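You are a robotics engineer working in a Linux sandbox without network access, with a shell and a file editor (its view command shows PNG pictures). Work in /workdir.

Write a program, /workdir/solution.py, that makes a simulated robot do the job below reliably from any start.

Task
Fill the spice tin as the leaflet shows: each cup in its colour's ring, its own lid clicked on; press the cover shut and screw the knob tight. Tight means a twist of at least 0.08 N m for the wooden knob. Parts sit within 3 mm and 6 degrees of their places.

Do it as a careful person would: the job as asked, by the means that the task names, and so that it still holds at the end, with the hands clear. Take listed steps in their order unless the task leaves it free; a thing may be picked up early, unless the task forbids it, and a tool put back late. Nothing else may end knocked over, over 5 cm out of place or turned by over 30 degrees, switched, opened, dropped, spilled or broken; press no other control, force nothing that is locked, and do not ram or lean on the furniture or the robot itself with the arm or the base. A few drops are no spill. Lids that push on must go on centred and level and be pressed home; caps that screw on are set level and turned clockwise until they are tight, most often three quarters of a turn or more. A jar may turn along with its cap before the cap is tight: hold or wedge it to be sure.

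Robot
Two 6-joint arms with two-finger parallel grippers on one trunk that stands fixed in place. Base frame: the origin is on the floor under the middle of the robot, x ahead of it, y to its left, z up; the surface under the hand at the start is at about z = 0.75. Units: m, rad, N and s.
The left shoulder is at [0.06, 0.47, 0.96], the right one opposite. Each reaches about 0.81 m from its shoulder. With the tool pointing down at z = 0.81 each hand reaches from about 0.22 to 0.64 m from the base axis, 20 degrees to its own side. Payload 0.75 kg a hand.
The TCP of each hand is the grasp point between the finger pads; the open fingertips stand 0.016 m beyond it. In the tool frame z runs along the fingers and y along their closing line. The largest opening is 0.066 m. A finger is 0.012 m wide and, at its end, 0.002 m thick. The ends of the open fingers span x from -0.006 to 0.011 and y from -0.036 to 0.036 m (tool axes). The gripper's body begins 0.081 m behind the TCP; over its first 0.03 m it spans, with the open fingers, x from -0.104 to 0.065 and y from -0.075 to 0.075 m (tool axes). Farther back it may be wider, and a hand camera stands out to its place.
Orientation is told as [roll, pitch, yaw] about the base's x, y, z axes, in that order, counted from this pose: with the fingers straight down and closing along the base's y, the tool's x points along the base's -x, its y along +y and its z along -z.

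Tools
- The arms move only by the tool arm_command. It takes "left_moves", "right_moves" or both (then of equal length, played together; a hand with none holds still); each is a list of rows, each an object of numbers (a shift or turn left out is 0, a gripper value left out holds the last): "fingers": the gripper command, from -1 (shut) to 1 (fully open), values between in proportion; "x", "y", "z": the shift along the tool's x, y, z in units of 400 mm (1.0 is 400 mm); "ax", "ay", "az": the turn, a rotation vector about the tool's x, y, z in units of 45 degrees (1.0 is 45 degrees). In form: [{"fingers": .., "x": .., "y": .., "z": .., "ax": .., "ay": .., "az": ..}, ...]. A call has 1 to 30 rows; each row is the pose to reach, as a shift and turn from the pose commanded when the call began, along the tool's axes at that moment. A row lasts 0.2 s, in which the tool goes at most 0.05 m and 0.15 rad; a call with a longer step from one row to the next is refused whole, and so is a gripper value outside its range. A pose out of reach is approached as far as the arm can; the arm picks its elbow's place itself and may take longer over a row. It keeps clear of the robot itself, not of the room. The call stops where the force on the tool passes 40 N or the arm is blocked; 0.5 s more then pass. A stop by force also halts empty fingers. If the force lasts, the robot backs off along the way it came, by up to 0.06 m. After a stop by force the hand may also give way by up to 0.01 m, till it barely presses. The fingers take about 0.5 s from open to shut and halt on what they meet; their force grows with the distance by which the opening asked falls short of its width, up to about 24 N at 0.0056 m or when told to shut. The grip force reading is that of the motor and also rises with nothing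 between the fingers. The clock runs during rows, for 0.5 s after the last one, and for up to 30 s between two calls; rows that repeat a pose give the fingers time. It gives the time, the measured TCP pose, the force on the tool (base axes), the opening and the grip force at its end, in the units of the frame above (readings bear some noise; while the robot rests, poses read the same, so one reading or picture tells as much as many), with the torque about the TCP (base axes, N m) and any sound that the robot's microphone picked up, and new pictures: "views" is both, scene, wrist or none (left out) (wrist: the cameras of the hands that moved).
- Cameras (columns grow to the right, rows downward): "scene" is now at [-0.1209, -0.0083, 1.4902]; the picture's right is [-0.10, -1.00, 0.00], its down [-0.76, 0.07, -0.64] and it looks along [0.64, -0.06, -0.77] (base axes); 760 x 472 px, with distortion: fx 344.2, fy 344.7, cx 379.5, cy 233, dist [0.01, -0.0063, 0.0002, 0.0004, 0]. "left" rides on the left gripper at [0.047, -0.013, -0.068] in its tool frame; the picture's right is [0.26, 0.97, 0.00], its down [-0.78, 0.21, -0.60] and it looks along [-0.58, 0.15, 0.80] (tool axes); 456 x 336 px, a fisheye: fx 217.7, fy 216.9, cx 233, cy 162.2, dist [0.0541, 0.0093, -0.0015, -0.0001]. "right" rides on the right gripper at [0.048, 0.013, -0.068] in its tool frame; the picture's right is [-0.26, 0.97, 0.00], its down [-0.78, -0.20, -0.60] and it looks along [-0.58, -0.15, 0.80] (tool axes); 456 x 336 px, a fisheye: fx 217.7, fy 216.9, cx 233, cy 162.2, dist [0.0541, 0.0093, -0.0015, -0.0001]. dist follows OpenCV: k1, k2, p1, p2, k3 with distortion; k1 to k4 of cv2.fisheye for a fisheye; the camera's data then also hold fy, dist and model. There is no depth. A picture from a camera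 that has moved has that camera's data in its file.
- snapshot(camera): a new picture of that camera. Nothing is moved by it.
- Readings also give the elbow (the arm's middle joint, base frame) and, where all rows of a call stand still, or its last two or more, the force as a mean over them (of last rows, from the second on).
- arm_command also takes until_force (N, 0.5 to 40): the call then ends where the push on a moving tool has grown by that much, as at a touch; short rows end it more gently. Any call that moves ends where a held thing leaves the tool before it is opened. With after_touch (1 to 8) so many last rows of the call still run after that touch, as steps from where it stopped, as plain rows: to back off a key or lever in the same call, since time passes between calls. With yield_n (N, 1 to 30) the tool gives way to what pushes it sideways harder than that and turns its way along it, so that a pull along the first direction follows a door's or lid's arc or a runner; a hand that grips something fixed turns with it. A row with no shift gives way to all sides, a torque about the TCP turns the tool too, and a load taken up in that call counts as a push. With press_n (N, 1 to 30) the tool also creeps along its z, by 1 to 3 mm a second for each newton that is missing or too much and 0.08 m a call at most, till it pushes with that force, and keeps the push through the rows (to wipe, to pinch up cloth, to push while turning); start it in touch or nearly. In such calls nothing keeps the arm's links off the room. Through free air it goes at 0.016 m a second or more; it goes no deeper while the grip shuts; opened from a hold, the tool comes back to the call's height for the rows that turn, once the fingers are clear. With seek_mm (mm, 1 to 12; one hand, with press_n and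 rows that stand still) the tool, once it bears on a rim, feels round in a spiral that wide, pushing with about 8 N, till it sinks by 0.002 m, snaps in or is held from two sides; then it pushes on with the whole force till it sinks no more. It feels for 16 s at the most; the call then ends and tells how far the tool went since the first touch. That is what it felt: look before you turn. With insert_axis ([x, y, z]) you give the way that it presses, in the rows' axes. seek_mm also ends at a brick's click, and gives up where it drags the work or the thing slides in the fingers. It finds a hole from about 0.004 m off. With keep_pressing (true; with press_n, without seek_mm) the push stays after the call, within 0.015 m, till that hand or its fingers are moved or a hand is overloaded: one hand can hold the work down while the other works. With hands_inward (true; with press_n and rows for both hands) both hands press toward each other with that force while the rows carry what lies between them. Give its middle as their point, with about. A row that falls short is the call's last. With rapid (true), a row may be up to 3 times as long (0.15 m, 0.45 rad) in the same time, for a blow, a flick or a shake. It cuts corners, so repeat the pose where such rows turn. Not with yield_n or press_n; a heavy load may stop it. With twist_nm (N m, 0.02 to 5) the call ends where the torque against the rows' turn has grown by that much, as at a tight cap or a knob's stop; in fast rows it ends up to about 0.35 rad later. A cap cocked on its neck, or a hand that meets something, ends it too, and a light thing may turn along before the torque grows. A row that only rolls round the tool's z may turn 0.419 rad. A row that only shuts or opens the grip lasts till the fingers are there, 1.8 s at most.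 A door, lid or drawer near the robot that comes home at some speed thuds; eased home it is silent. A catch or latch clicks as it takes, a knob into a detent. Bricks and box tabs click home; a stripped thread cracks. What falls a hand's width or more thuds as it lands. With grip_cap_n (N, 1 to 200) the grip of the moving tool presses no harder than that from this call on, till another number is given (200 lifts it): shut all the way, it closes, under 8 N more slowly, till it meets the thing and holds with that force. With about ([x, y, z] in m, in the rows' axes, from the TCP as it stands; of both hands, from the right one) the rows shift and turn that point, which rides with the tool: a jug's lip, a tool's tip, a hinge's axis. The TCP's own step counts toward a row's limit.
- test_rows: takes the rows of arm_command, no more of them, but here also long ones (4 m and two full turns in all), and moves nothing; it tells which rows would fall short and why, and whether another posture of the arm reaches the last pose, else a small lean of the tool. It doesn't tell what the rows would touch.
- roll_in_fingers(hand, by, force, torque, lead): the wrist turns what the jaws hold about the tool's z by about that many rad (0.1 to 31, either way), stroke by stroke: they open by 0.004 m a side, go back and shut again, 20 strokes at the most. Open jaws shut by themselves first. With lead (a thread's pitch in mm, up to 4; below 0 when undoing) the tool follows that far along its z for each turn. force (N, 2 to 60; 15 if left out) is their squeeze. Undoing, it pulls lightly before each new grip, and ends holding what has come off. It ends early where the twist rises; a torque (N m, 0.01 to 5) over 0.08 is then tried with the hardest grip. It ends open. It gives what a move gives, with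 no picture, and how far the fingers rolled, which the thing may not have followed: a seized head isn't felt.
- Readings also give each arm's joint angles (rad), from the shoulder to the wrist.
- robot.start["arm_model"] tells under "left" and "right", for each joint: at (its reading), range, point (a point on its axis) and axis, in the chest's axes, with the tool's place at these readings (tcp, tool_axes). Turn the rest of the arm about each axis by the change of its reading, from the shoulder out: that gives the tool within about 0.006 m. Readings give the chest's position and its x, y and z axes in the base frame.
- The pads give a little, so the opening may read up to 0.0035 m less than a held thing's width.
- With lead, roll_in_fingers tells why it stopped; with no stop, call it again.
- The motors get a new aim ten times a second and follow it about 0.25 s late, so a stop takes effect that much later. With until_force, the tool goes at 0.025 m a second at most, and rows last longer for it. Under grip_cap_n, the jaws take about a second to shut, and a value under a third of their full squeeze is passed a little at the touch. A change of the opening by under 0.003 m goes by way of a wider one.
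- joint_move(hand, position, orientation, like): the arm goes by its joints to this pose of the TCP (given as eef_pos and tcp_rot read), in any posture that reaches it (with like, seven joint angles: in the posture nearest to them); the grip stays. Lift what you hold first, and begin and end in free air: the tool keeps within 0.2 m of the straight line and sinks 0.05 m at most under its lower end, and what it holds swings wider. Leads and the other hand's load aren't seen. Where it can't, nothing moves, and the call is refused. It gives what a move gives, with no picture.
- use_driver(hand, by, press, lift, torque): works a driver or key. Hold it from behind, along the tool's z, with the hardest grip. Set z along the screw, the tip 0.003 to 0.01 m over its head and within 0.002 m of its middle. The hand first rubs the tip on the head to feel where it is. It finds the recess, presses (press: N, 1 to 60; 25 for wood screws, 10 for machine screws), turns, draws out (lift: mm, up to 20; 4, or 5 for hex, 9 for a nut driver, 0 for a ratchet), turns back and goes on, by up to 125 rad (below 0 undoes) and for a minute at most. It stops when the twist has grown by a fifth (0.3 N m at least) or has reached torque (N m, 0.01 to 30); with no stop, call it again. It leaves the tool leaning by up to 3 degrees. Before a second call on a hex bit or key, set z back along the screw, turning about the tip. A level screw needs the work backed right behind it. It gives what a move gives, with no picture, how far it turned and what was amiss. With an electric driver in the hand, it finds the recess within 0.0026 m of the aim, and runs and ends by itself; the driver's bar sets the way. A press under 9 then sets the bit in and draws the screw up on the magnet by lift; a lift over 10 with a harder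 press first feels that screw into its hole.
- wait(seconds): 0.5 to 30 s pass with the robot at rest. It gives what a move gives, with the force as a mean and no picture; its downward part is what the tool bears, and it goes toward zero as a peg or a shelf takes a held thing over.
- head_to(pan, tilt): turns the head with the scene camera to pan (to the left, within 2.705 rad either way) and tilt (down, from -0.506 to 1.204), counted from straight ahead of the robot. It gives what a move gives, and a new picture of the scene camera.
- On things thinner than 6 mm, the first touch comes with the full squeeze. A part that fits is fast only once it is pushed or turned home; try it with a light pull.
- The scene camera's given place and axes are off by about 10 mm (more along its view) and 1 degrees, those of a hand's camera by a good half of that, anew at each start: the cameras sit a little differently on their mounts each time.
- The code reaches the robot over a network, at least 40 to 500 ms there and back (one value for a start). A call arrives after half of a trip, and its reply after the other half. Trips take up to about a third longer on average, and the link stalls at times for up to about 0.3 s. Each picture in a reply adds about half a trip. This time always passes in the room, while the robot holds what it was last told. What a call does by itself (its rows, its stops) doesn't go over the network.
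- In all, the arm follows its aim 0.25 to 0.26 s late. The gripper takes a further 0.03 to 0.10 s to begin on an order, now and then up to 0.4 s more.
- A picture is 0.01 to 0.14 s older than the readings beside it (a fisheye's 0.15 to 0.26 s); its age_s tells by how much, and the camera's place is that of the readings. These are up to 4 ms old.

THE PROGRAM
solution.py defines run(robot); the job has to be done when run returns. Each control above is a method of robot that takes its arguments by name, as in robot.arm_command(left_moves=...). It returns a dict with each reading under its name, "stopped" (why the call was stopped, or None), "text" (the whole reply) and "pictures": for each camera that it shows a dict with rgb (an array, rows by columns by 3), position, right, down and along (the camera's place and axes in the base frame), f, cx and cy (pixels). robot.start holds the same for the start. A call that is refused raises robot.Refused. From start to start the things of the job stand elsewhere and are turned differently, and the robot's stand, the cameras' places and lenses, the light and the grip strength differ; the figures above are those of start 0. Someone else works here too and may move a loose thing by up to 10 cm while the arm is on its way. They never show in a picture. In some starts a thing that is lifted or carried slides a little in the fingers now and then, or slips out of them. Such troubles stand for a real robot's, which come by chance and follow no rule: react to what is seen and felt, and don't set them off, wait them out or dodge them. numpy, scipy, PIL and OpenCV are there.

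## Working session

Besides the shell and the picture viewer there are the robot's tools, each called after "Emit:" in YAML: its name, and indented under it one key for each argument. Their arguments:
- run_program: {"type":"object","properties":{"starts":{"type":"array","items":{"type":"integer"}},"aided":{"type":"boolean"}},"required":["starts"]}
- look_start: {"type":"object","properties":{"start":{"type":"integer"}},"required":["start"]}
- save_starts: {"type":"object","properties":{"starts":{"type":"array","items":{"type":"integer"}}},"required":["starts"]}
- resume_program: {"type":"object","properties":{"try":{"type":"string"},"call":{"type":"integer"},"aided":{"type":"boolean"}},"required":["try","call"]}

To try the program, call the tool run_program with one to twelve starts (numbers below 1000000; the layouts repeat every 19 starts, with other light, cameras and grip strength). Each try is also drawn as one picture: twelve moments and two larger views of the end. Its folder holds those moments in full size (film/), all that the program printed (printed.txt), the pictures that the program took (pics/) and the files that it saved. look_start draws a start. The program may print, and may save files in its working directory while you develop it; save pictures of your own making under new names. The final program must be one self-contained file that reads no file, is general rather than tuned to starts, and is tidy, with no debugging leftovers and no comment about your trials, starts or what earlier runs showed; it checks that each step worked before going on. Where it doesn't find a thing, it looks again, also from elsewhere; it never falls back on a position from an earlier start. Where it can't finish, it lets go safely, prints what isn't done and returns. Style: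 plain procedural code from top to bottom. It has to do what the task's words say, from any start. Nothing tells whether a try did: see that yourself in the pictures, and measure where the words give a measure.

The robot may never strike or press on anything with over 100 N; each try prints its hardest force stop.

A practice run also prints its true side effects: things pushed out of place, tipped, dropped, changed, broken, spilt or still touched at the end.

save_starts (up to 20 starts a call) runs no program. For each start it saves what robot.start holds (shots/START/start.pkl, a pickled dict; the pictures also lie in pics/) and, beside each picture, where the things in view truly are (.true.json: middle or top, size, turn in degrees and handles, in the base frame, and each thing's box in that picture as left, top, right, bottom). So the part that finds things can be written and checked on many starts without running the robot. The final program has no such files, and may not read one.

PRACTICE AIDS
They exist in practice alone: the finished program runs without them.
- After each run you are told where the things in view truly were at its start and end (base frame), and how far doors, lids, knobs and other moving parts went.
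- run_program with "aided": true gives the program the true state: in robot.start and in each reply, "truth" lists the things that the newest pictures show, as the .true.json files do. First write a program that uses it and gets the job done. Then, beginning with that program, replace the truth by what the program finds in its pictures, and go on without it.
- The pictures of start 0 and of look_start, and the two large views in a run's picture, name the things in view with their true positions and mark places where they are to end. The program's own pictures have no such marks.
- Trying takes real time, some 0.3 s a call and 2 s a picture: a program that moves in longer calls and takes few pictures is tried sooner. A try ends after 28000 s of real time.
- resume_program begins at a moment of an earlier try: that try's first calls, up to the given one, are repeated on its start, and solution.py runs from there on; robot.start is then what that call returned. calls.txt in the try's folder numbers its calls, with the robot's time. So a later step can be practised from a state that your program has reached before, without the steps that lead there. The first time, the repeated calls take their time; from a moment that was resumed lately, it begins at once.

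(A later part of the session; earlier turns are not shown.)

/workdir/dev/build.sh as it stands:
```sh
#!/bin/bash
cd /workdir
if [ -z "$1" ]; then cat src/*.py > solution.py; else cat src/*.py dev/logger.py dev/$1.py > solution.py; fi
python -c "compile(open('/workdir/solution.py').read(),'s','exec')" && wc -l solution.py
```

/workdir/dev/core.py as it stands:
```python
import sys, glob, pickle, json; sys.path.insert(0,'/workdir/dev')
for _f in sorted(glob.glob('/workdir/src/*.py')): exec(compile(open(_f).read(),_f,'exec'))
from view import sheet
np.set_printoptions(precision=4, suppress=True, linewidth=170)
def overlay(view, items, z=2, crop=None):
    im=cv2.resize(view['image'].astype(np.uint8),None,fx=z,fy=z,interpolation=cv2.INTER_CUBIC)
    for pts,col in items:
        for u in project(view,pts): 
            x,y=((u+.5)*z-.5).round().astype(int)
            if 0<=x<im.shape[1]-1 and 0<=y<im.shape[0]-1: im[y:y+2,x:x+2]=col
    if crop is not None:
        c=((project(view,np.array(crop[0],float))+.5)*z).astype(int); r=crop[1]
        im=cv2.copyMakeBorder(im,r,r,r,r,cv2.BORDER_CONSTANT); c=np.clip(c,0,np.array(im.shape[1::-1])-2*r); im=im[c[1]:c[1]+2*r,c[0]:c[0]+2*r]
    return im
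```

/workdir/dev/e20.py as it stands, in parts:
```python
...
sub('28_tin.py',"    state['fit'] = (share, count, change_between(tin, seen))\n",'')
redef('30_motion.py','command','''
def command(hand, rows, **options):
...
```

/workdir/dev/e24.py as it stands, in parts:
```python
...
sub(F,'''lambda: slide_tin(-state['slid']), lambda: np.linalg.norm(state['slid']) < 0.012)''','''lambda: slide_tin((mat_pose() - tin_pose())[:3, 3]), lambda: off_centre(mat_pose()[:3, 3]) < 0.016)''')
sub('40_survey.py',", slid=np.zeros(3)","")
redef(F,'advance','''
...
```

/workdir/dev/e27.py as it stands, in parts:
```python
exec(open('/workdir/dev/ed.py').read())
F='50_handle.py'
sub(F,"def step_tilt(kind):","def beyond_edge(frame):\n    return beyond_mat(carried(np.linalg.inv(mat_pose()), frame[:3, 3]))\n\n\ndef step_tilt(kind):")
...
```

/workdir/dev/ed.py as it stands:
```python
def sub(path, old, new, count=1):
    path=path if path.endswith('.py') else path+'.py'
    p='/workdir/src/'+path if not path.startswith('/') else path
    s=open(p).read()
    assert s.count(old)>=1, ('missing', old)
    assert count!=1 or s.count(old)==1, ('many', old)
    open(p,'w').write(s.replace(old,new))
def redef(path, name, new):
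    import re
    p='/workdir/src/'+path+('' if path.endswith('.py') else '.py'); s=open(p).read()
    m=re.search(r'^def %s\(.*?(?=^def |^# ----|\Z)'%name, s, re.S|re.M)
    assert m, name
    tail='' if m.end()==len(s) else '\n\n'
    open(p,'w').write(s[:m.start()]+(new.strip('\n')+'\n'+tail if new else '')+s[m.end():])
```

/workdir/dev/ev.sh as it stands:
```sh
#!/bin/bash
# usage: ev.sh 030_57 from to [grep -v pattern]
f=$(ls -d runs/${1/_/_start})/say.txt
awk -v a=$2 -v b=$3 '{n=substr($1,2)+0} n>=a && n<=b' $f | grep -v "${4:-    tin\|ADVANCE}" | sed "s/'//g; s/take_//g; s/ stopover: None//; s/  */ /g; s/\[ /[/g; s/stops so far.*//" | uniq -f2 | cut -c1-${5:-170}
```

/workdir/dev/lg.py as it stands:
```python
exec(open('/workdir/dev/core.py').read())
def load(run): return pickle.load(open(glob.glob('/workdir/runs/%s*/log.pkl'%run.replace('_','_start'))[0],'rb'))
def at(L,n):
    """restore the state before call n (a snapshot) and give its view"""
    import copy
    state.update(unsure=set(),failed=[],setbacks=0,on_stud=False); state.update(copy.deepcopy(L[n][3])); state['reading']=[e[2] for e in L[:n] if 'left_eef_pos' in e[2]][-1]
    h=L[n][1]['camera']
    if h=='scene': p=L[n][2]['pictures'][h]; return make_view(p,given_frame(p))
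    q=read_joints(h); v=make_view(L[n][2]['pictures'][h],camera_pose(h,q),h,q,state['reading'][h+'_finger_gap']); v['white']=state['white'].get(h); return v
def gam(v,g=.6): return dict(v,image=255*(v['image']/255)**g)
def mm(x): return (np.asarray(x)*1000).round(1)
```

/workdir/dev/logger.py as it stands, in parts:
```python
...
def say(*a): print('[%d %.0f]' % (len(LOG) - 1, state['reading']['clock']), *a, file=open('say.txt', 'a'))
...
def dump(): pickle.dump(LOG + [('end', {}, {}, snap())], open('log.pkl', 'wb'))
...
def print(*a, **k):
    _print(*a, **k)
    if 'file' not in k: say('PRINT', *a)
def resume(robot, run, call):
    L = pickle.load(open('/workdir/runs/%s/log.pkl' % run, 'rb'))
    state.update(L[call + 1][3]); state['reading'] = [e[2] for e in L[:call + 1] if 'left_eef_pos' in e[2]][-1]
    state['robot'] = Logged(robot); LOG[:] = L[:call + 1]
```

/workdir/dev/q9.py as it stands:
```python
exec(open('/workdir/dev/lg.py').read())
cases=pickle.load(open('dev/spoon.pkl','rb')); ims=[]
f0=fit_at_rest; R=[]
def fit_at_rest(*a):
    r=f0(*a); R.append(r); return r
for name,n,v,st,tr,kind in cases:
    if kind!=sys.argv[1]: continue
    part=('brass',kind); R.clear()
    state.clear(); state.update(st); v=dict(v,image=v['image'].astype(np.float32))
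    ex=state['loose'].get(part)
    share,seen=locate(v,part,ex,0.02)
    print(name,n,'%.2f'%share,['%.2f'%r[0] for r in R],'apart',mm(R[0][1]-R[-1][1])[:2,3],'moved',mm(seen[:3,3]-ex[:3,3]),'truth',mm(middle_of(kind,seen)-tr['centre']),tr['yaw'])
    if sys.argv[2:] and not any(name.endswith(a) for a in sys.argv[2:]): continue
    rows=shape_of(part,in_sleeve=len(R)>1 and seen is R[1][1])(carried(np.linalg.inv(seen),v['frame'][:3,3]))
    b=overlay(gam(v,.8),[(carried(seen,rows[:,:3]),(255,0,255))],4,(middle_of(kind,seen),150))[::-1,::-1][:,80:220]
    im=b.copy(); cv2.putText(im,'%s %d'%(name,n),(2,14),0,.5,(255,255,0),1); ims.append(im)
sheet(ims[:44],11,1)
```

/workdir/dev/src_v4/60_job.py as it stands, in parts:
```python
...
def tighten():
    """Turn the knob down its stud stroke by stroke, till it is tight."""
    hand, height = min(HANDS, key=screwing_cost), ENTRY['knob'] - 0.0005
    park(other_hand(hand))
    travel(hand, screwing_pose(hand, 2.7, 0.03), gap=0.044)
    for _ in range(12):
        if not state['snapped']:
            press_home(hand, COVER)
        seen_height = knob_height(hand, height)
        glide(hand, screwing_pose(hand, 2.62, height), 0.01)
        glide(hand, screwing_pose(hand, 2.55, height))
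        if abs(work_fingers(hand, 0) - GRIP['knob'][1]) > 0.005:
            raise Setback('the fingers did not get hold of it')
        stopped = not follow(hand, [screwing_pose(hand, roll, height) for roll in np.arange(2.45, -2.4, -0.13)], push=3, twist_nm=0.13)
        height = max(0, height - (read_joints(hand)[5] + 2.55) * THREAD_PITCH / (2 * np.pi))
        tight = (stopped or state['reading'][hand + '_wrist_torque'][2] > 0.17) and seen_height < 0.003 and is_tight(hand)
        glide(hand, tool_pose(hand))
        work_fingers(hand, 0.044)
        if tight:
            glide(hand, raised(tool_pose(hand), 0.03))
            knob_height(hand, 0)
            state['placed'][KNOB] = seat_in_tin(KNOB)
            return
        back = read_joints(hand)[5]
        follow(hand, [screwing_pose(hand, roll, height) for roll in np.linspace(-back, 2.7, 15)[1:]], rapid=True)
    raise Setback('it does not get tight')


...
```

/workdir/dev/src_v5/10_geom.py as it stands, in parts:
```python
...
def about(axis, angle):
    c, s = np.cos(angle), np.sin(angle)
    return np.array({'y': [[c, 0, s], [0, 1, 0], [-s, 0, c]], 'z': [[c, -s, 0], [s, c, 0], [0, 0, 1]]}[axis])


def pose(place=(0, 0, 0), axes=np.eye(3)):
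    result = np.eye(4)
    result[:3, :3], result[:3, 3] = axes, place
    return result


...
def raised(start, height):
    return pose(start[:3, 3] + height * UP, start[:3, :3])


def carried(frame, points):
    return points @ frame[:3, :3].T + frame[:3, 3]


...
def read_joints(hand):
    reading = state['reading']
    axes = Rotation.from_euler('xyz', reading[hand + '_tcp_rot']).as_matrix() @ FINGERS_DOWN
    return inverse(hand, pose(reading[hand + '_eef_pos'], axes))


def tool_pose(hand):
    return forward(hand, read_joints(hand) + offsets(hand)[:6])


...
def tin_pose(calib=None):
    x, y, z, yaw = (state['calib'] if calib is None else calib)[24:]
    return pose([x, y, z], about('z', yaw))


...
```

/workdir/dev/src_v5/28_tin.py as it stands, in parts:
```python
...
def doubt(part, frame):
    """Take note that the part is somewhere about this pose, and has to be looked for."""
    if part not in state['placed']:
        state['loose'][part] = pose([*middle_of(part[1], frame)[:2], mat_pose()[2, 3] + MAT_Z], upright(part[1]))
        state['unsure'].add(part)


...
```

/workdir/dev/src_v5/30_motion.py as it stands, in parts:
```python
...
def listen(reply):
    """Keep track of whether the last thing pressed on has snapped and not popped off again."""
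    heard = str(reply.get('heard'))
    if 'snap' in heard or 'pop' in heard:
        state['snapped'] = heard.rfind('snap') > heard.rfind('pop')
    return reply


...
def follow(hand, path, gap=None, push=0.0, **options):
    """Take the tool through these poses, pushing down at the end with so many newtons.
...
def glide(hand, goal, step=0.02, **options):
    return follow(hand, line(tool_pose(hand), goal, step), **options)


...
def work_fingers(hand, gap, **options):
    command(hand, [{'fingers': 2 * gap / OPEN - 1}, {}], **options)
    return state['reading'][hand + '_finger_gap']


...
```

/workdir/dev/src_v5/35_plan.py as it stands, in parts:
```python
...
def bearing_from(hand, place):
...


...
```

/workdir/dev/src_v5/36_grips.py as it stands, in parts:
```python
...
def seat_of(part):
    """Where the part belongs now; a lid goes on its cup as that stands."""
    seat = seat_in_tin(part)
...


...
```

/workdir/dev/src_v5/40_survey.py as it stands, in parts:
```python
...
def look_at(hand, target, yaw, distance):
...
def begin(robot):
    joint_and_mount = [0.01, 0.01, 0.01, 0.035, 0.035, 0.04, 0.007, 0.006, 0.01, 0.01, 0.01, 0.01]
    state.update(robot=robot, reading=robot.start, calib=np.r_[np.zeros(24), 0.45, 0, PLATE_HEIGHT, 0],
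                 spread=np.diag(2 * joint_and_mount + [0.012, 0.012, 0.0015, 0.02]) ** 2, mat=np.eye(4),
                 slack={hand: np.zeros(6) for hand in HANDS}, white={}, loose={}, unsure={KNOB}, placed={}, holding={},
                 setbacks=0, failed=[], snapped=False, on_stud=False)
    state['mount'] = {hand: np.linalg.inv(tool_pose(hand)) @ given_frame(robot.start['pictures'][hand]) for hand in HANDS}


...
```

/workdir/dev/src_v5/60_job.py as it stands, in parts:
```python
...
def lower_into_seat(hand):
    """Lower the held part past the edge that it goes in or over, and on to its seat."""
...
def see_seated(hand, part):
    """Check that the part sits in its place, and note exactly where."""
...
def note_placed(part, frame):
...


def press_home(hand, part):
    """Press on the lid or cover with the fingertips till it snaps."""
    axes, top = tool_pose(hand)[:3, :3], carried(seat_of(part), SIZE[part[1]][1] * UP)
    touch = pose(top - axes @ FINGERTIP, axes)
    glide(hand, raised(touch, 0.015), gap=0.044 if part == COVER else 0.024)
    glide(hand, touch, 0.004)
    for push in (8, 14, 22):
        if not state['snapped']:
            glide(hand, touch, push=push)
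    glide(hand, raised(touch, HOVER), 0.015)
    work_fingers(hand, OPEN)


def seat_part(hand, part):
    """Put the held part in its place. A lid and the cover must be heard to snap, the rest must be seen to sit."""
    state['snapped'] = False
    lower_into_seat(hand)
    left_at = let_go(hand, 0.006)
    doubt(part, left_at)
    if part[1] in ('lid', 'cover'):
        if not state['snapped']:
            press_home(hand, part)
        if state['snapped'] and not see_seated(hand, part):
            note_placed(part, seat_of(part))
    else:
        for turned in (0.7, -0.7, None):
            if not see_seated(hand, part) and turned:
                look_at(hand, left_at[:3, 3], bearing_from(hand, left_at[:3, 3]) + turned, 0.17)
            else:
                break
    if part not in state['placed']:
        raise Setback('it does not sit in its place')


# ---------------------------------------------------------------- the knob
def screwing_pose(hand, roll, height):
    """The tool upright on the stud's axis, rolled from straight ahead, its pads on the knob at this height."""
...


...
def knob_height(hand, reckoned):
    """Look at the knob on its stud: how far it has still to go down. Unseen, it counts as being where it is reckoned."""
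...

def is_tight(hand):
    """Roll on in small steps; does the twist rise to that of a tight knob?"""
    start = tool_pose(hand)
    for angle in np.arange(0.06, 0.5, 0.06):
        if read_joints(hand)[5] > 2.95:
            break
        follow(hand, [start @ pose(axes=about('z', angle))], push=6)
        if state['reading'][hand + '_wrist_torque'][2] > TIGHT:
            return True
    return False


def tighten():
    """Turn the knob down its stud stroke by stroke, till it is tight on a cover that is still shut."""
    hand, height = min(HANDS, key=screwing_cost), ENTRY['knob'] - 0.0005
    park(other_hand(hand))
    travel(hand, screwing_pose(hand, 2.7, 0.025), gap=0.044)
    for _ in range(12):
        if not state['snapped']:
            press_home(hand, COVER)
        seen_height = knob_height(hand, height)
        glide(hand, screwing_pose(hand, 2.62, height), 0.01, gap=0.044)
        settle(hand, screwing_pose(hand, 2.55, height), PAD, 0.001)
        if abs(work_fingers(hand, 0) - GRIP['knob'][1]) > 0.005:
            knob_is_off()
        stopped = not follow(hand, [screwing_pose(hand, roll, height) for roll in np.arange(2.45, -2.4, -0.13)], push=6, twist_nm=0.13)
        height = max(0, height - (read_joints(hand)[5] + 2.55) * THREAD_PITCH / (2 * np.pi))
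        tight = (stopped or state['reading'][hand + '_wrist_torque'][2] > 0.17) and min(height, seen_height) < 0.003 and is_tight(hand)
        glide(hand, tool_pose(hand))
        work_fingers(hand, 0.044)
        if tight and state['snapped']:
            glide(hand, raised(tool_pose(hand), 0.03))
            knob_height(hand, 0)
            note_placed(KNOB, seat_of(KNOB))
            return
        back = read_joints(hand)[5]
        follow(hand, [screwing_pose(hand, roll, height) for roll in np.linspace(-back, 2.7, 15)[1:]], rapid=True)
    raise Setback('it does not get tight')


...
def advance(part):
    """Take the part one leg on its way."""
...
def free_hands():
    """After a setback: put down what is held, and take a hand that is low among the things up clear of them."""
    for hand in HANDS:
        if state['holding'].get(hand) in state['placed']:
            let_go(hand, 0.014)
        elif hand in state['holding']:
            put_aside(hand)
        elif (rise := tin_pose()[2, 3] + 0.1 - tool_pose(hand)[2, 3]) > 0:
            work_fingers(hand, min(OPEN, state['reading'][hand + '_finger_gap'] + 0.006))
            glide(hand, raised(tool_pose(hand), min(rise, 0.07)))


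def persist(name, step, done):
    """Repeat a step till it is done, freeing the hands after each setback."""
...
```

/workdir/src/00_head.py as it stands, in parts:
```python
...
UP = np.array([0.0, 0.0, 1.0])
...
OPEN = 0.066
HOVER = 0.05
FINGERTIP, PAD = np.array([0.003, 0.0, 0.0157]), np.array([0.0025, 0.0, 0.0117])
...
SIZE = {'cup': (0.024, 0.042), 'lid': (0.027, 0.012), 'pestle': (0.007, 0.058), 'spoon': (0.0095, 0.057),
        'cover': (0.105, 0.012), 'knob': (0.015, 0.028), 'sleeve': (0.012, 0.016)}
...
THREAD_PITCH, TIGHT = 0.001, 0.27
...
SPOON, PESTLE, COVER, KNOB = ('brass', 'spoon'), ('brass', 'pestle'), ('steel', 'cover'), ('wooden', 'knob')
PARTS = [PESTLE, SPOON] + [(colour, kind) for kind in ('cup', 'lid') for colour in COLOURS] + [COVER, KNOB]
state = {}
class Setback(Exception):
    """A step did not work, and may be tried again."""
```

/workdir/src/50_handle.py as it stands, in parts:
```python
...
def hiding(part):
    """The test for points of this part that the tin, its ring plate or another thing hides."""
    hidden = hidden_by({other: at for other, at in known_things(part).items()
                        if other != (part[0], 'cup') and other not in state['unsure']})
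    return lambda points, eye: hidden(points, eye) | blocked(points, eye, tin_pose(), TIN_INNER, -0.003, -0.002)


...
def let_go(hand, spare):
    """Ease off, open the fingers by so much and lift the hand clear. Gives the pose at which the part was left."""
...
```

View /workdir/pics/a.png

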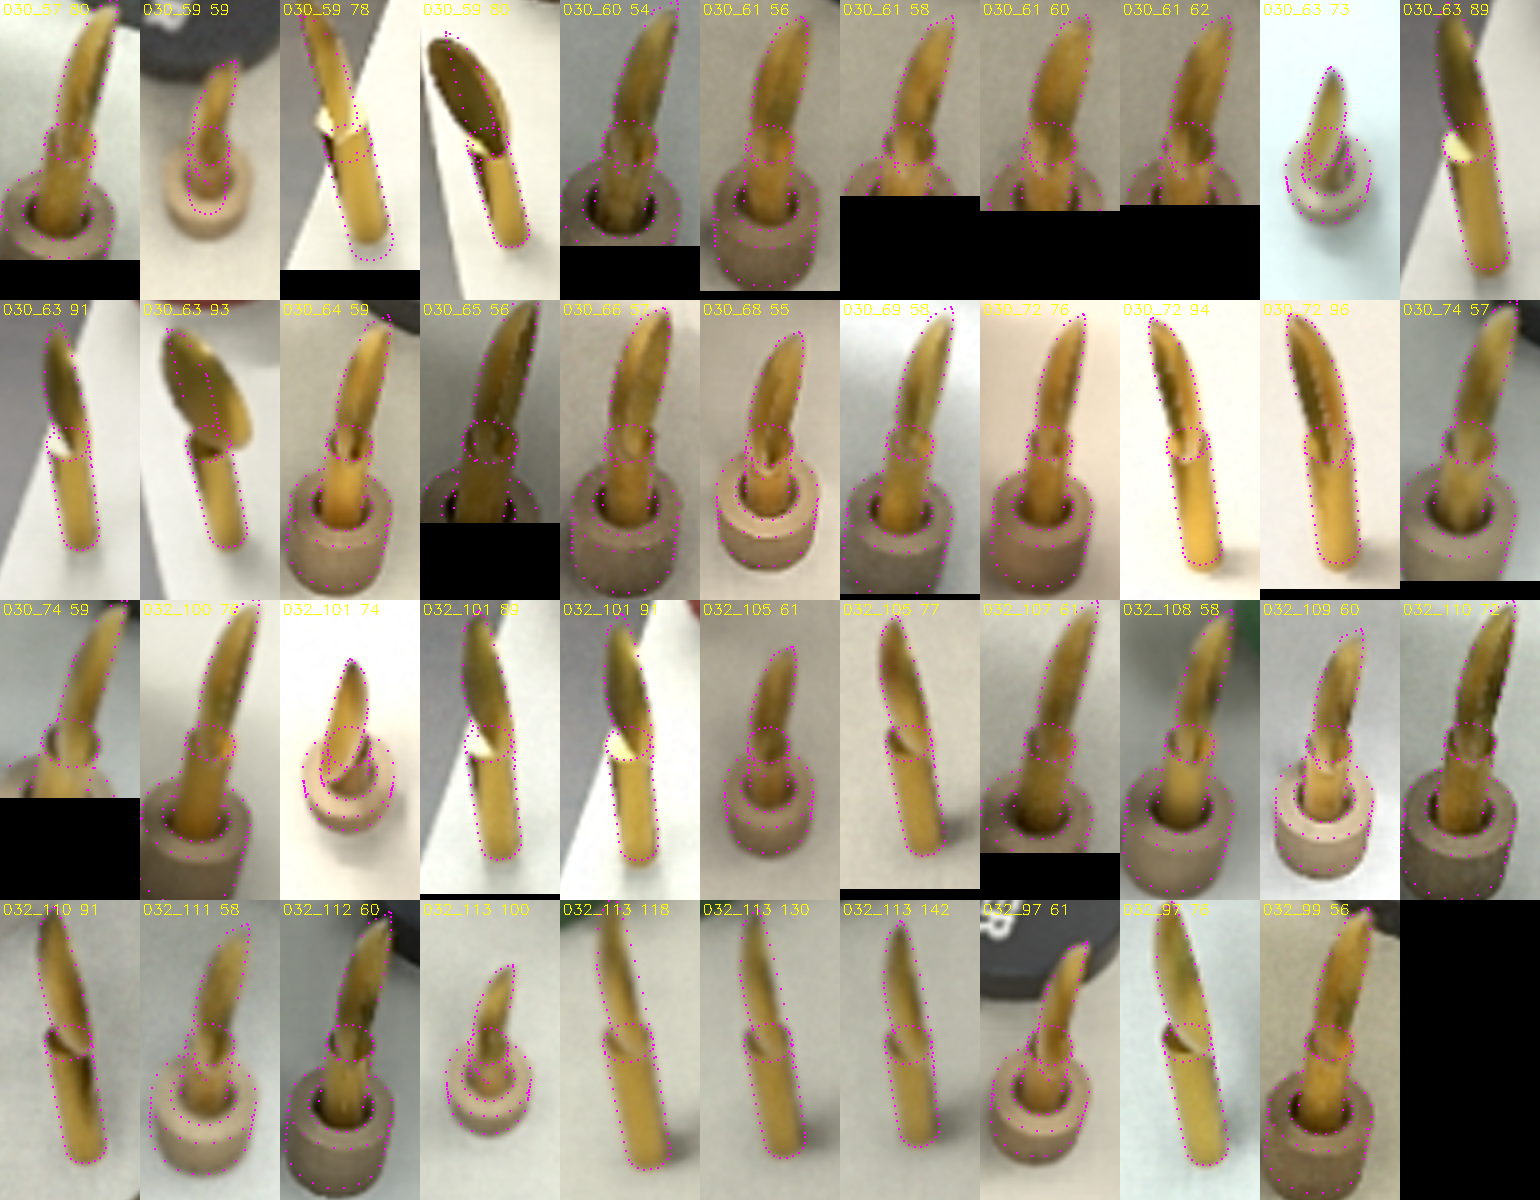

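```bash
cd /workdir; python - <<'E'
exec(open('dev/ed.py').read())
sub('50_handle',"if other != (part[0], 'cup') and other not in state['unsure']})","if other not in ((part[0], 'cup'), (part[1], 'sleeve'), *state['unsure'])})")
E
python dev/q9.py pestle | sed 's/  */ /g' | cut -c1-100; python dev/q9.py spoon | sed 's/  */ /g' | grep "', '"| cut -c1-100
```

```text
030_57 34 0.88 ['0.77', '0.88'] apart [ 0.1 -0.1] moved [0.2 1.1 0. ] truth [-7.4 -2.9 0.4] -90.0
030_57 53 0.85 ['0.85'] apart [0. 0.] moved [ 0.8 -0.7 0.1] truth [-7.6 -0.1 0.6] -117.0
030_59 35 0.87 ['0.77', '0.87'] apart [ 0.1 -0.1] moved [-2.4 4.7 0. ] truth [-5.4 -8.1 -0.5] -90.0
030_60 34 0.96 ['0.86', '0.96'] apart [ 0.2 -0.1] moved [0.5 1.2 0. ] truth [ 0.1 -6.9 1.3] -90.0
030_61 34 0.91 ['0.84', '0.91'] apart [-0.1 0.3] moved [1.4 0.6 0. ] truth [ 4.9 -1.2 0.3] -90.0
030_63 34 0.86 ['0.70', '0.86'] apart [ 0.1 -0. ] moved [4.7 0.9 0. ] truth [5.1 2.9 0.6] -90.0
030_63 52 0.79 ['0.79'] apart [0. 0.] moved [-0.2 -1.8 0.1] truth [5.9 1. 0.7] -120.0
030_64 34 0.94 ['0.85', '0.94'] apart [0.2 0. ] moved [0.5 1.7 0. ] truth [-8.9 1.6 0.8] -90.0
030_65 35 0.93 ['0.89', '0.93'] apart [-0. -0.1] moved [0.5 0.3 0. ] truth [ 1.8 -5.5 1.5] -90.0
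030_66 35 0.88 ['0.87', '0.88'] apart [-0.1 -0.2] moved [5.3 1.1 0. ] truth [1.1 7.8 0.4] -90.0
030_68 34 0.98 ['0.89', '0.98'] apart [ 0.2 -0.1] moved [0.1 1.7 0. ] truth [-3.3 -1.1 0.7] -90.0
030_69 35 0.91 ['0.75', '0.91'] apart [-0.1 -0.1] moved [-1.8 2. 0. ] truth [-2.8 -1.5 0.4] -90.0
030_72 34 0.91 ['0.68', '0.91'] apart [ 0.5 -0.2] moved [2.8 5.1 0. ] truth [14.7 -1.7 -4.1] -90.0
030_72 51 0.93 ['0.93'] apart [0. 0.] moved [ 7.3 2.1 -0.4] truth [19.4 0.3 -4.5] -89.0
030_74 35 0.90 ['0.74', '0.90'] apart [-0.1 -0. ] moved [3.5 1.4 0. ] truth [ 0.3 -3.2 0.3] -90.0
032_100 34 0.87 ['0.76', '0.87'] apart [ 0. -0.] moved [1.4 0.8 0. ] truth [ 4. -7.8 1. ] -90.0
032_100 50 0.82 ['0.82'] apart [0. 0.] moved [-1.1 -2.4 -0. ] truth [-1. -2.6 1. ] -118.0
032_101 34 0.92 ['0.75', '0.92'] apart [ 0.2 -0.1] moved [0.6 0.5 0. ] truth [4.6 3.3 1. ] -90.0
032_101 50 0.77 ['0.77'] apart [0. 0.] moved [ 1.5 -4.5 0.1] truth [6.2 1.5 1.1] -119.0
032_105 35 0.88 ['0.73', '0.88'] apart [-0.2 -0.1] moved [ 0.4 -1.7 0. ] truth [-4.2 2.5 0.3] -90.0
032_107 35 0.90 ['0.75', '0.90'] apart [-0.1 -0.3] moved [-2.4 1.7 0. ] truth [-3.3 -1.9 -0.2] -90.0
032_108 35 0.88 ['0.83', '0.88'] apart [ 0. -0.] moved [0.9 1.5 0. ] truth [ 6.3 -2.1 0.6] -90.0
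032_109 34 0.92 ['0.81', '0.92'] apart [ 0.1 -0.2] moved [0. 1.7 0. ] truth [ 1.7 -2.7 0.4] -90.0
032_110 34 0.92 ['0.88', '0.92'] apart [-0. -0.1] moved [0.7 0.8 0. ] truth [ 3.1 -5.8 0.9] -90.0
032_110 51 0.85 ['0.85'] apart [0. 0.] moved [ 1.5 1.4 -0.2] truth [ 1.6 -3.4 0.6] -76.0
032_111 34 0.85 ['0.69', '0.85'] apart [ 0.3 -0.2] moved [-0.9 1.3 0. ] truth [-6.7 2.3 0.6] -90.0
032_112 34 0.92 ['0.79', '0.92'] apart [-0.1 0. ] moved [-0.4 1.3 0. ] truth [ 0. -3.4 0.6] -90.0
032_113 35 0.80 ['0.70', '0.80'] apart [ 0. -0.] moved [-1. 2.7 0. ] truth [-5.1 1.7 0.8] -90.0
032_113 77 0.76 ['0.68', '0.76'] apart [ 0.3 -0.1] moved [-2.6 1.4 0. ] truth [-5.4 1.9 0.7] -88.0
032_97 35 0.90 ['0.72', '0.90'] apart [-0. -0.2] moved [-2. 4.2 0. ] truth [-5.7 -8.6 -0. ] -90.0
032_99 34 0.90 ['0.78', '0.90'] apart [-0.2 0.4] moved [1.8 0.7 0. ] truth [ 5.1 -0.9 0.9] -90.0
030_57 80 0.82 ['0.70', '0.82'] apart [0. 0.1] moved [ 1.7 -1.1 -0.4] truth [-5.2 -5.1 0.5] -90.0
030_59 59 0.57 ['0.43', '0.57'] apart [-0.5 -0.6] moved [ 2.7 0.1 -0.2] truth [ 1.7 -12.6 -0.3] -90.
030_60 54 0.76 ['0.59', '0.76'] apart [-0. 0.1] moved [ 1.8 -0.1 -0.4] truth [ 2.9 -8.2 1.4] -90.0
030_61 56 0.72 ['0.65', '0.72'] apart [-0.1 0.7] moved [ 4.3 -3. 0.5] truth [ 7.3 -4.8 1.3] -90.0
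030_61 58 0.85 ['0.84', '0.85'] apart [0. 0.] moved [-4.4 9.3 0. ] truth [ 6.6 -4.4 1.3] -90.0
030_61 60 0.76 ['0.66', '0.76'] apart [-0. 0.2] moved [-0.2 9.5 0. ] truth [ 6.8 -4.2 1.3] -90.0
030_61 62 0.76 ['0.75', '0.76'] apart [ 0. -0.] moved [-0.2 9.4 0. ] truth [ 6.8 -4.4 1.3] -90.0
030_63 73 0.75 ['0.57', '0.75'] apart [0. 0.1] moved [2.3 0.8 0.7] truth [4.7 2.9 1.8] -90.0
030_64 59 0.83 ['0.67', '0.83'] apart [0.1 0.1] moved [2.1 0. 0.4] truth [-8.6 -0.1 1.7] -90.0
030_65 56 0.80 ['0.76', '0.80'] apart [-0. 0.5] moved [ 0.9 -0.5 -0.1] truth [ 3.1 -6.3 1.9] -90.0
030_66 57 0.76 ['0.63', '0.76'] apart [-0.2 1.3] moved [ 6. -1.8 0.4] truth [-1.2 5. 1.3] -90.0
030_68 55 0.78 ['0.60', '0.78'] apart [ 1.3 -4.1] moved [1.3 0.9 0.1] truth [-2.6 -1.9 1.3] -90.0
030_69 58 0.82 ['0.64', '0.82'] apart [0.1 0. ] moved [ 1.8 -1.2 -0.2] truth [ 0.8 -4.7 0.7] -90.0
030_72 76 0.79 ['0.65', '0.79'] apart [-0. 0.2] moved [ 2.1 -4.7 -0.7] truth [12.2 -7.4 -4.3] -90.0
030_74 57 0.84 ['0.75', '0.84'] apart [0.1 0. ] moved [ 4.2 -0.2 -0.5] truth [ 2.1 -4.9 0.3] -90.0
030_74 59 0.90 ['0.88', '0.90'] apart [0. 0.] moved [-3.6 12.3 0. ] truth [ 2.1 -4.5 0.3] -90.0
032_100 76 0.81 ['0.71', '0.81'] apart [ 0.1 -0.2] moved [-0.4 -3.2 0.2] truth [ 9.1 -12. 1.7] -90.0
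032_101 74 0.77 ['0.62', '0.77'] apart [0.2 0.1] moved [2.5 0.6 0.5] truth [4.5 3.4 2. ] -90.0
032_105 61 0.76 ['0.64', '0.76'] apart [0. 0.] moved [2.7 0.1 0.2] truth [1. 0.4 1. ] -90.0
032_107 61 0.81 ['0.76', '0.81'] apart [-0.1 0.4] moved [ 1.3 -1.4 -0.3] truth [ 0.4 -5. -0. ] -90.0
032_108 58 0.79 ['0.47', '0.79'] apart [ 1. -6.8] moved [ 1.4 -1.7 0.2] truth [ 8. -5.3 1.3] -90.0
032_109 60 0.81 ['0.71', '0.81'] apart [ 0.1 -0.2] moved [ 0.2 -0.1 0.7] truth [ 3.2 -4.4 1.6] -90.0
032_110 72 0.86 ['0.69', '0.86'] apart [0. 0.4] moved [ 2.1 -1.7 -0.7] truth [ 5.9 -8.3 0.7] -90.0
032_111 58 0.69 ['0.53', '0.69'] apart [-0.5 5.3] moved [0.5 1.3 0.3] truth [-5.9 2.3 1.3] -90.0
032_112 60 0.80 ['0.65', '0.80'] apart [0.2 0. ] moved [ 0.5 -0.4 -0.8] truth [ 2.2 -5.2 0.4] -90.0
032_113 100 0.68 ['0.51', '0.68'] apart [-0.3 -3.1] moved [ 2.7 0.9 -0.2] truth [-1.7 -0.2 1.1] -90.
032_97 61 0.71 ['0.62', '0.71'] apart [0.1 0. ] moved [-1.7 -1.2 -0.6] truth [ 0.8 -13.9 -0.2] -90.0
032_99 56 0.82 ['0.71', '0.82'] apart [ 0.1 -0. ] moved [ 3.7 -3.5 0.4] truth [ 6.9 -5.2 1.8] -90.0
```

```bash
cd /workdir; cat > dev/q11.py <<'E'
exec(open('/workdir/dev/lg.py').read())
import copy
for d in sorted(glob.glob('runs/032_*')):
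    ev=[(int(l[1:].split()[0]),l.split()[3]) for l in open(d+'/say.txt') if ' PRESSED ' in l][:3]
    lo=[(int(l[1:].split()[0]),l.split()[3]) for l in open(d+'/say.txt') if 'lowered steel' in l]
    L=pickle.load(open(d+'/log.pkl','rb'))
    for tag,evs in (('press',ev),('lower',lo)):
      for n,p in evs:
        part=tuple(p.split('-')); out=[]
        for k in (range(n-6,n-1) if tag=='press' else range(n-3,n+3)):
            if 'clock' not in L[k][2]: continue
            state.update(copy.deepcopy(L[k][3])); state['reading']=L[k][2]; h='left' if 'left_moves' in L[k][1] else 'right'
            top=carried(seat_of(part),SIZE[part[1]][1]*UP)
            r=L[k][2]
            out.append('%.1f/%.0f%s'%((carried(tool_pose(h),FINGERTIP)-top)[2]*1000,r.get(h+'_mean force',r[h+'_contact_force'])[2],'*' if r.get('heard') else ''))
        print(d[5:],tag,p,n,' '.join(out))
    del L
E
python dev/q11.py
```

```text
032_start100 press green-lid 528 18.2/1 0.2/4 -0.1/11 -0.2/12 -0.6/24
032_start100 press green-lid 592 19.7/3 0.0/4 -0.2/12 -0.4/21 -0.8/27
032_start100 press green-lid 630 18.3/3 1.4/2 -0.3/12 -0.5/18 -0.7/26
032_start105 lower steel-cover 615 15.6/-3 8.0/1 3.4/6 3.5/3 3.3/0*
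032_start107 press blue-lid 500 -1.3/-0 -0.9/1 38.3/-5 19.3/3 1.6/7*
032_start107 press steel-cover 614 16.5/3 0.6/2 0.1/12 0.0/15 -0.7/22*
032_start107 lower steel-cover 561 13.8/-1 7.5/2 1.7/8 1.9/1 1.9/1*
032_start108 press green-lid 416 -5.3/-1 42.4/-4 18.4/3 1.8/3 0.3/12*
032_start108 press steel-cover 547 30.3/-2 16.7/-0 1.0/5 0.8/10 -0.2/20*
032_start108 lower steel-cover 487 14.3/-2 5.7/2 1.8/5 1.7/0 1.5/4*
032_start109 press black-lid 287 -6.2/-0 43.2/-5 16.0/2 1.0/2 0.2/4*
032_start109 press yellow-lid 317 -8.4/-0 40.5/-4 10.0/1 2.8/1 0.1/8*
032_start109 press orange-lid 451 -8.0/-1 -7.9/-1 46.4/-5 16.7/2 -0.3/3*
032_start109 lower steel-cover 474 10.4/2 6.7/-2 2.4/3 2.5/-1 2.6/-0
032_start110 press blue-lid 559 -10.7/0 40.1/-4 16.5/3 1.5/4 0.2/12*
032_start110 press steel-cover 605 50.2/-3 18.0/2 1.2/3 1.1/8 0.1/16*
032_start110 lower steel-cover 596 14.8/-5 4.9/1 2.0/12 2.1/7 2.1/-0
032_start111 press steel-cover 441 52.3/-4 18.4/3 1.6/2 -0.1/10 -1.3/18*
032_start111 lower steel-cover 432 15.6/0 7.7/1 2.1/5 2.3/-1 2.5/-0
032_start112 press brown-lid 367 -5.8/0 42.9/-4 13.4/1 2.9/2 1.8/8*
032_start112 press steel-cover 518 53.4/-5 19.0/2 3.2/4 2.4/14 1.6/19*
032_start112 press steel-cover 583 26.1/-0 18.2/2 0.9/10 0.8/14 -0.1/23*
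032_start112 lower steel-cover 509 15.0/-6 6.5/-1 3.0/4 3.1/0 4.0/0
032_start113 press red-lid 506 -7.4/2 43.3/-3 17.5/2 1.7/4 0.4/14*
032_start113 lower steel-cover 619 14.5/0 6.6/0 1.9/9 2.0/4 1.8/1*
032_start97 press blue-lid 569 -8.9/1 39.5/-5 17.5/3 1.5/3 0.1/12*
032_start97 lower steel-cover 613 15.0/-4 10.0/-0 4.7/5 4.9/3 4.9/1*
032_start99 lower steel-cover 460 14.7/-3 6.0/0 2.4/12 2.5/5 2.4/1*
```

```bash
cd /workdir; python - <<'E'
exec(open('dev/ed.py').read())
sub('30_motion','''    """Keep track of whether the last thing pressed on has snapped and not popped off again."""
    heard = str(reply.get('heard'))
''','''    """Count the snaps, and keep track of whether the last thing pressed on has snapped and not popped off again."""
    heard = str(reply.get('heard'))
    state['snaps'] += heard.count('snap')
''')
sub('40_survey',"snapped=False,","snaps=0, snapped=False,")
redef('60_job','press_home','''
def press_home(hand, part):
    """Press on the lid or cover with the fingertips, ever harder till it snaps; tells whether it did.

    A snap between two moves is not heard, so a part that stays silent and lies all the way down counts as snapped."""
    axes, top, snaps = tool_pose(hand)[:3, :3], carried(seat_of(part), SIZE[part[1]][1] * UP), state['snaps']
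    touch = pose(top - axes @ FINGERTIP, axes)
    glide(hand, raised(touch, 0.015), gap=0.044 if part == COVER else 0.024)
    glide(hand, touch, 0.004)
    for push in (14, 22, 30) if part == COVER else (8, 14, 22):
        if state['snaps'] == snaps:
            glide(hand, touch, push=push)
    state['snapped'] |= bool(abs(carried(tool_pose(hand), FINGERTIP)[2] - top[2]) < 0.002)
    glide(hand, raised(touch, HOVER), 0.015)
    work_fingers(hand, OPEN)
    return state['snaps'] > snaps
''')
redef('60_job','seat_part','''
def seat_part(hand, part):
    """Put the held part in its place. A lid and the cover must snap, and what is not heard to must be seen to sit."""
    state['snapped'], snaps, must_snap = False, state['snaps'], part[1] in ('lid', 'cover')
    lower_into_seat(hand)
    left_at = let_go(hand, 0.006)
    doubt(part, left_at)
    if part == COVER or must_snap and not state['snapped']:
        press_home(hand, part)
    if must_snap and not state['snapped']:
        raise Setback('it does not snap on')
    for turned in (0.7, -0.7, None):
        if see_seated(hand, part):
            return
        if must_snap and state['snaps'] > snaps:
            note_placed(part, seat_of(part))
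            return
        if turned:
            look_at(hand, left_at[:3, 3], bearing_from(hand, left_at[:3, 3]) + turned, 0.17)
    raise Setback('it does not sit in its place')
''')
redef('60_job','is_tight','''
def is_tight(hand):
    """Roll on in small steps; does the twist rise to that of a tight knob? Where it only just does, give one step more."""
    start, twists = tool_pose(hand), [0]
    for angle in np.arange(0.05, 0.5, 0.05):
        if read_joints(hand)[5] > 2.95 or twists[-1] > TIGHT + 0.08 or max(twists[:-1], default=0) > TIGHT:
            break
        follow(hand, [start @ pose(axes=about('z', angle))], push=6)
        twists.append(state['reading'][hand + '_wrist_torque'][2])
    return max(twists) > TIGHT
''')
sub('60_job','''        if tight and state['snapped']:
            glide(hand, raised(tool_pose(hand), 0.03))
            knob_height(hand, 0)
            note_placed(KNOB, seat_of(KNOB))
            return
        back = read_joints(hand)[5]
        follow(hand, [screwing_pose(hand, roll, height) for roll in np.linspace(-back, 2.7, 15)[1:]], rapid=True)
''','''        if tight:
            glide(hand, raised(tool_pose(hand), 0.02))
            knob_height(hand, 0)
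            if not press_home(hand, COVER) and state['snapped']:
                note_placed(KNOB, seat_of(KNOB))
                return
        back = read_joints(hand)[5]
        follow(hand, [screwing_pose(hand, roll, height + 0.03 * tight) for roll in np.linspace(-back, 2.7, 15)[1:]], rapid=True)
''')
sub('60_job','''        elif (rise := tin_pose()[2, 3] + 0.1 - tool_pose(hand)[2, 3]) > 0:
            work_fingers(hand, min(OPEN, state['reading'][hand + '_finger_gap'] + 0.006))
            glide(hand, raised(tool_pose(hand), min(rise, 0.07)))
''','''        else:
            work_fingers(hand, min(OPEN, state['reading'][hand + '_finger_gap'] + 0.006))
            glide(hand, raised(tool_pose(hand), np.clip(tin_pose()[2, 3] + 0.1 - tool_pose(hand)[2, 3], 0, 0.07)))
''')
E
ls dev/*.py | tr '\n' ' '; grep -l "resume(" dev/*.py
```

```text
dev/ba1.py dev/ba2.py dev/base.py dev/cal0.py dev/cam.py dev/col.py dev/col2.py dev/core.py dev/crop.py dev/d1.py dev/d2.py dev/d3.py dev/e1.py dev/e10.py dev/e11.py dev/e12.py dev/e13.py dev/e14.py dev/e15.py dev/e2.py dev/e20.py dev/e21.py dev/e22.py dev/e23.py dev/e24.py dev/e25.py dev/e26.py dev/e27.py dev/e3.py dev/e4.py dev/e5.py dev/e6.py dev/e7.py dev/e8.py dev/e9.py dev/ed.py dev/fing.py dev/fing2.py dev/fit.py dev/fr.py dev/fr2.py dev/fr3.py dev/fu.py dev/fu2.py dev/fu3.py dev/fu4.py dev/full.py dev/g1.py dev/geo.py dev/k1.py dev/kin.py dev/kn.py dev/kn2.py dev/kn3.py dev/kn4.py dev/lag.py dev/lag2.py dev/lay.py dev/lg.py dev/lib0.py dev/logger.py dev/m1.py dev/m2.py dev/m3.py dev/m4.py dev/mkspoon.py dev/osh.py dev/pg.py dev/pg2.py dev/pg3.py dev/pg4.py dev/pl.py dev/q1.py dev/q10.py dev/q11.py dev/q2.py dev/q3.py dev/q4.py dev/q5.py dev/q6.py dev/q7.py dev/q8.py dev/q9.py dev/rim.py dev/sp1.py dev/sp2.py dev/sp3.py dev/sp4.py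 dev/sp5.py dev/sp6.py dev/sv.py dev/sv2.py dev/t1.py dev/t10.py dev/t2.py dev/t3.py dev/t4.py dev/t5.py dev/t6.py dev/t7.py dev/t8.py dev/t9.py dev/tr.py dev/v1.py dev/view.py dev/vp.py dev/e10.py
dev/e11.py
dev/e12.py
dev/e13.py
dev/e14.py
dev/e15.py
dev/e9.py
dev/logger.py
```

```bash
cd /workdir; cat > dev/res.sh <<'E'
#!/bin/bash
# usage: res.sh run call 'python statements' [limit]
cat > /workdir/dev/res.py <<EOF
def rest(upto=None):
    for part in PARTS:
        persist(' '.join(part), lambda: advance(part), lambda: part in state['placed'])
        if part == upto: return
def run(robot):
    try:
        state.update(snaps=0); resume(robot, '$1', $2); LIMIT[0] = state['reading']['clock'] + ${4:-900}
$(echo "$3" | sed 's/^/        /')
    except OutOfTime:
        say('OUT OF TIME')
    except Setback as s:
        print('SETBACK', s)
    except Exception:
        import traceback; say('CRASH', traceback.format_exc()); raise
    finally:
        dump()
EOF
/workdir/dev/build.sh res
E
chmod +x dev/res.sh; dev/ev.sh 032_97 600 625 "    tin" 150 | head -24; dev/res.sh 032_start97 616 "press_home('right', COVER); say(state['snapped']); see_seated('right', COVER); rest(); park('right')"
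```

```text
[600 1005] grasped steel-cover tool [486.5 -529.3 787.9] F [-5.88, 0.69, 2.4] T [-0.1, 0.15, -0.05] gap 27.0
[602 1007] in hand steel-cover KEPT 0.76/0.78 86 slid [-2.1 0.2 3.5 6. -6.3 -0. ] near [-2.1 0.2 3.5 5.3 -6.2 -0.3] gap 27.0
[602 1007] held seat [43.2 -361.3 12. ] tilt [9.6 6.1]
[603 1012] travel right [0.445 -0.169 0.869] room 14.0 err [1.1 -2.1 1.8 -6.3 -4.4 -5.4]
[604 1012] in hand steel-cover KEPT 0.73/0.72 82 slid [-0.1 -0. 0. -0.9 0.8 0.1] gap 27.0
[604 1012] held seat [1.3 -2.3 21.8] tilt [-4.5 6.2]
[606 1013] in hand steel-cover KEPT 0.74/0.73 84 slid [-0.1 0. 0. -0.4 1.1 -0. ] gap 27.0
[606 1013] held seat [1.9 -0.2 18.3] tilt [-8.9 1.6]
[610 1017] hover steel-cover [-0.1 0.5 9.7]
[613 1020] in hand steel-cover KEPT 0.74/0.72 83 slid [-0.4 0.2 0.1 -1.4 -0.8 -0.4] gap 27.0
[613 1020] held seat [-0.8 -0.7 -0.6] tilt [3.1 1.8]
[613 1020] lowered steel-cover [4.6, -0.6] snapped False tool [444.1 -169.6 848.8] F [-4.0, -2.4, 4.8] T [-0.11, -0.21, -0.1] gap 27.0
[615 1021] ! arm_command heard: snap
[617 1024] SEATED steel-cover 0.77 121 seat [-0.6 -0.9 0.2] tilt [2.6 5.4] snapped True
[617 1024] ADVANCE wooden-knob
[618 1027] travel right [0.555 -0.336 0.873] room 40.0 err [0.4 2.7 1.9 3.3 -3.9 11.6]
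[620 1031] travel right [0.569 -0.362 0.873] room 38.5 err [2.9 1.7 1.6 4.1 -5.2 5.2]
[622 1036] travel right [0.568 -0.308 0.873] room 32.9 err [-2.4 -1.9 -3.3 -3. 9.7 8.9]
[623 1036] guesses 0.04 58 [0.594 -0.335] 0.0 [0.598 -0.335] 3.1 [0.594 -0.335] 1.4 [0.594 -0.339] 1.4 [0.598 -0.335] 1.4
[623 1036] EXAMINED wooden-knob [0.59 -0.335 0.772] True 0.81 0.84 0.76 0.50 0.43 0.43 0.47 0.52 0.38 0.46 0.44 0.40 0.46 0.34 0.44 [0.594 -0.337 0.75
[623 1036] PLAN wooden-knob {hand: right, lean: 0.0, cost: 0.0, yaw: 0.26, leave_yaw: 2.49,}
[624 1044] travel right [0.597 -0.336 0.838] room 39.5 err [-2.7 1.1 -3. -0.4 8.8 1.2]
[625 1044] locate wooden-knob True 0.88 0.88 0.85 0.55 0.84 0.77 0.70 0.82 moved [-0.6 1.4 -0. ] tilt [0.6 -0.1]
2002 solution.py
```

Emit:
resume_program:
  try: "032_start97"
  call: 616
  aided: true

```text
start 97: the program ran to its end; ended at 1300 s after 136 calls; force stops 0; side effects: none; picture: runs/033_start97/film.png
truly, at the start (base frame, m): green spice cup middle [0.41, 0.1, 0.779], turned -90.0 degrees; brown spice cup middle [0.33, 0.19, 0.779], turned -90.0 degrees; yellow spice cup middle [0.507, 0.274, 0.776], turned -29.0 degrees; red spice cup middle [0.514, 0.011, 0.779], turned 150.0 degrees; blue spice cup middle [0.431, 0.271, 0.777], turned 2.0 degrees; orange spice cup middle [0.327, 0.031, 0.779], turned 170.0 degrees; black spice cup middle [0.49, 0.1, 0.779], turned -90.0 degrees; brass spice spoon middle [0.57, 0.19, 0.786], turned -90.0 degrees; brass pestle middle [0.57, 0.01, 0.787], turned -90.0 degrees; green cup lid middle [0.417, -0.321, 0.764], turned -137.0 degrees; brown cup lid middle [0.596, 0.251, 0.763], turned 25.0 degrees; yellow cup lid middle [0.33, -0.54, 0.764], turned -90.0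 degrees; red cup lid middle [0.33, -0.46, 0.764], turned -90.0 degrees; blue cup lid middle [0.507, 0.176, 0.764], turned 6.0 degrees; orange cup lid middle [0.334, -0.333, 0.764], turned -87.0 degrees; black cup lid middle [0.588, 0.14, 0.764], turned 88.0 degrees
truly, at the end (base frame, m): green spice cup middle [0.447, -0.221, 0.783], turned 95.0 degrees; brown spice cup middle [0.503, -0.188, 0.783], turned 151.0 degrees; yellow spice cup middle [0.503, -0.125, 0.783], turned -103.0 degrees; red spice cup middle [0.447, -0.092, 0.783], turned -133.0 degrees; blue spice cup middle [0.391, -0.125, 0.783], turned 40.0 degrees; orange spice cup middle [0.391, -0.19, 0.783], turned 50.0 degrees; black spice cup middle [0.447, -0.157, 0.783], turned -44.0 degrees; brass spice spoon middle [0.405, -0.231, 0.79], turned -88.0 degrees; brass pestle middle [0.404, -0.083, 0.791], turned -12.0 degrees; green cup lid middle [0.447, -0.221, 0.804], turned -106.0 degrees; brown cup lid middle [0.503, -0.188, 0.804], turned 36.0 degrees; blue cup lid middle [0.391, -0.125, 0.804], turned -127.0 degrees; orange cup lid middle [0.391, -0.19, 0.804], turned -72.0 degrees; black cup lid middle [0.447, -0.157, 0.804], turned 22.0 degrees; tin cover middle [0.447, -0.157, 0.833], turned 124.0 degrees; wooden knob middle [0.447, -0.158, 0.856], turned 70.0 degrees
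```

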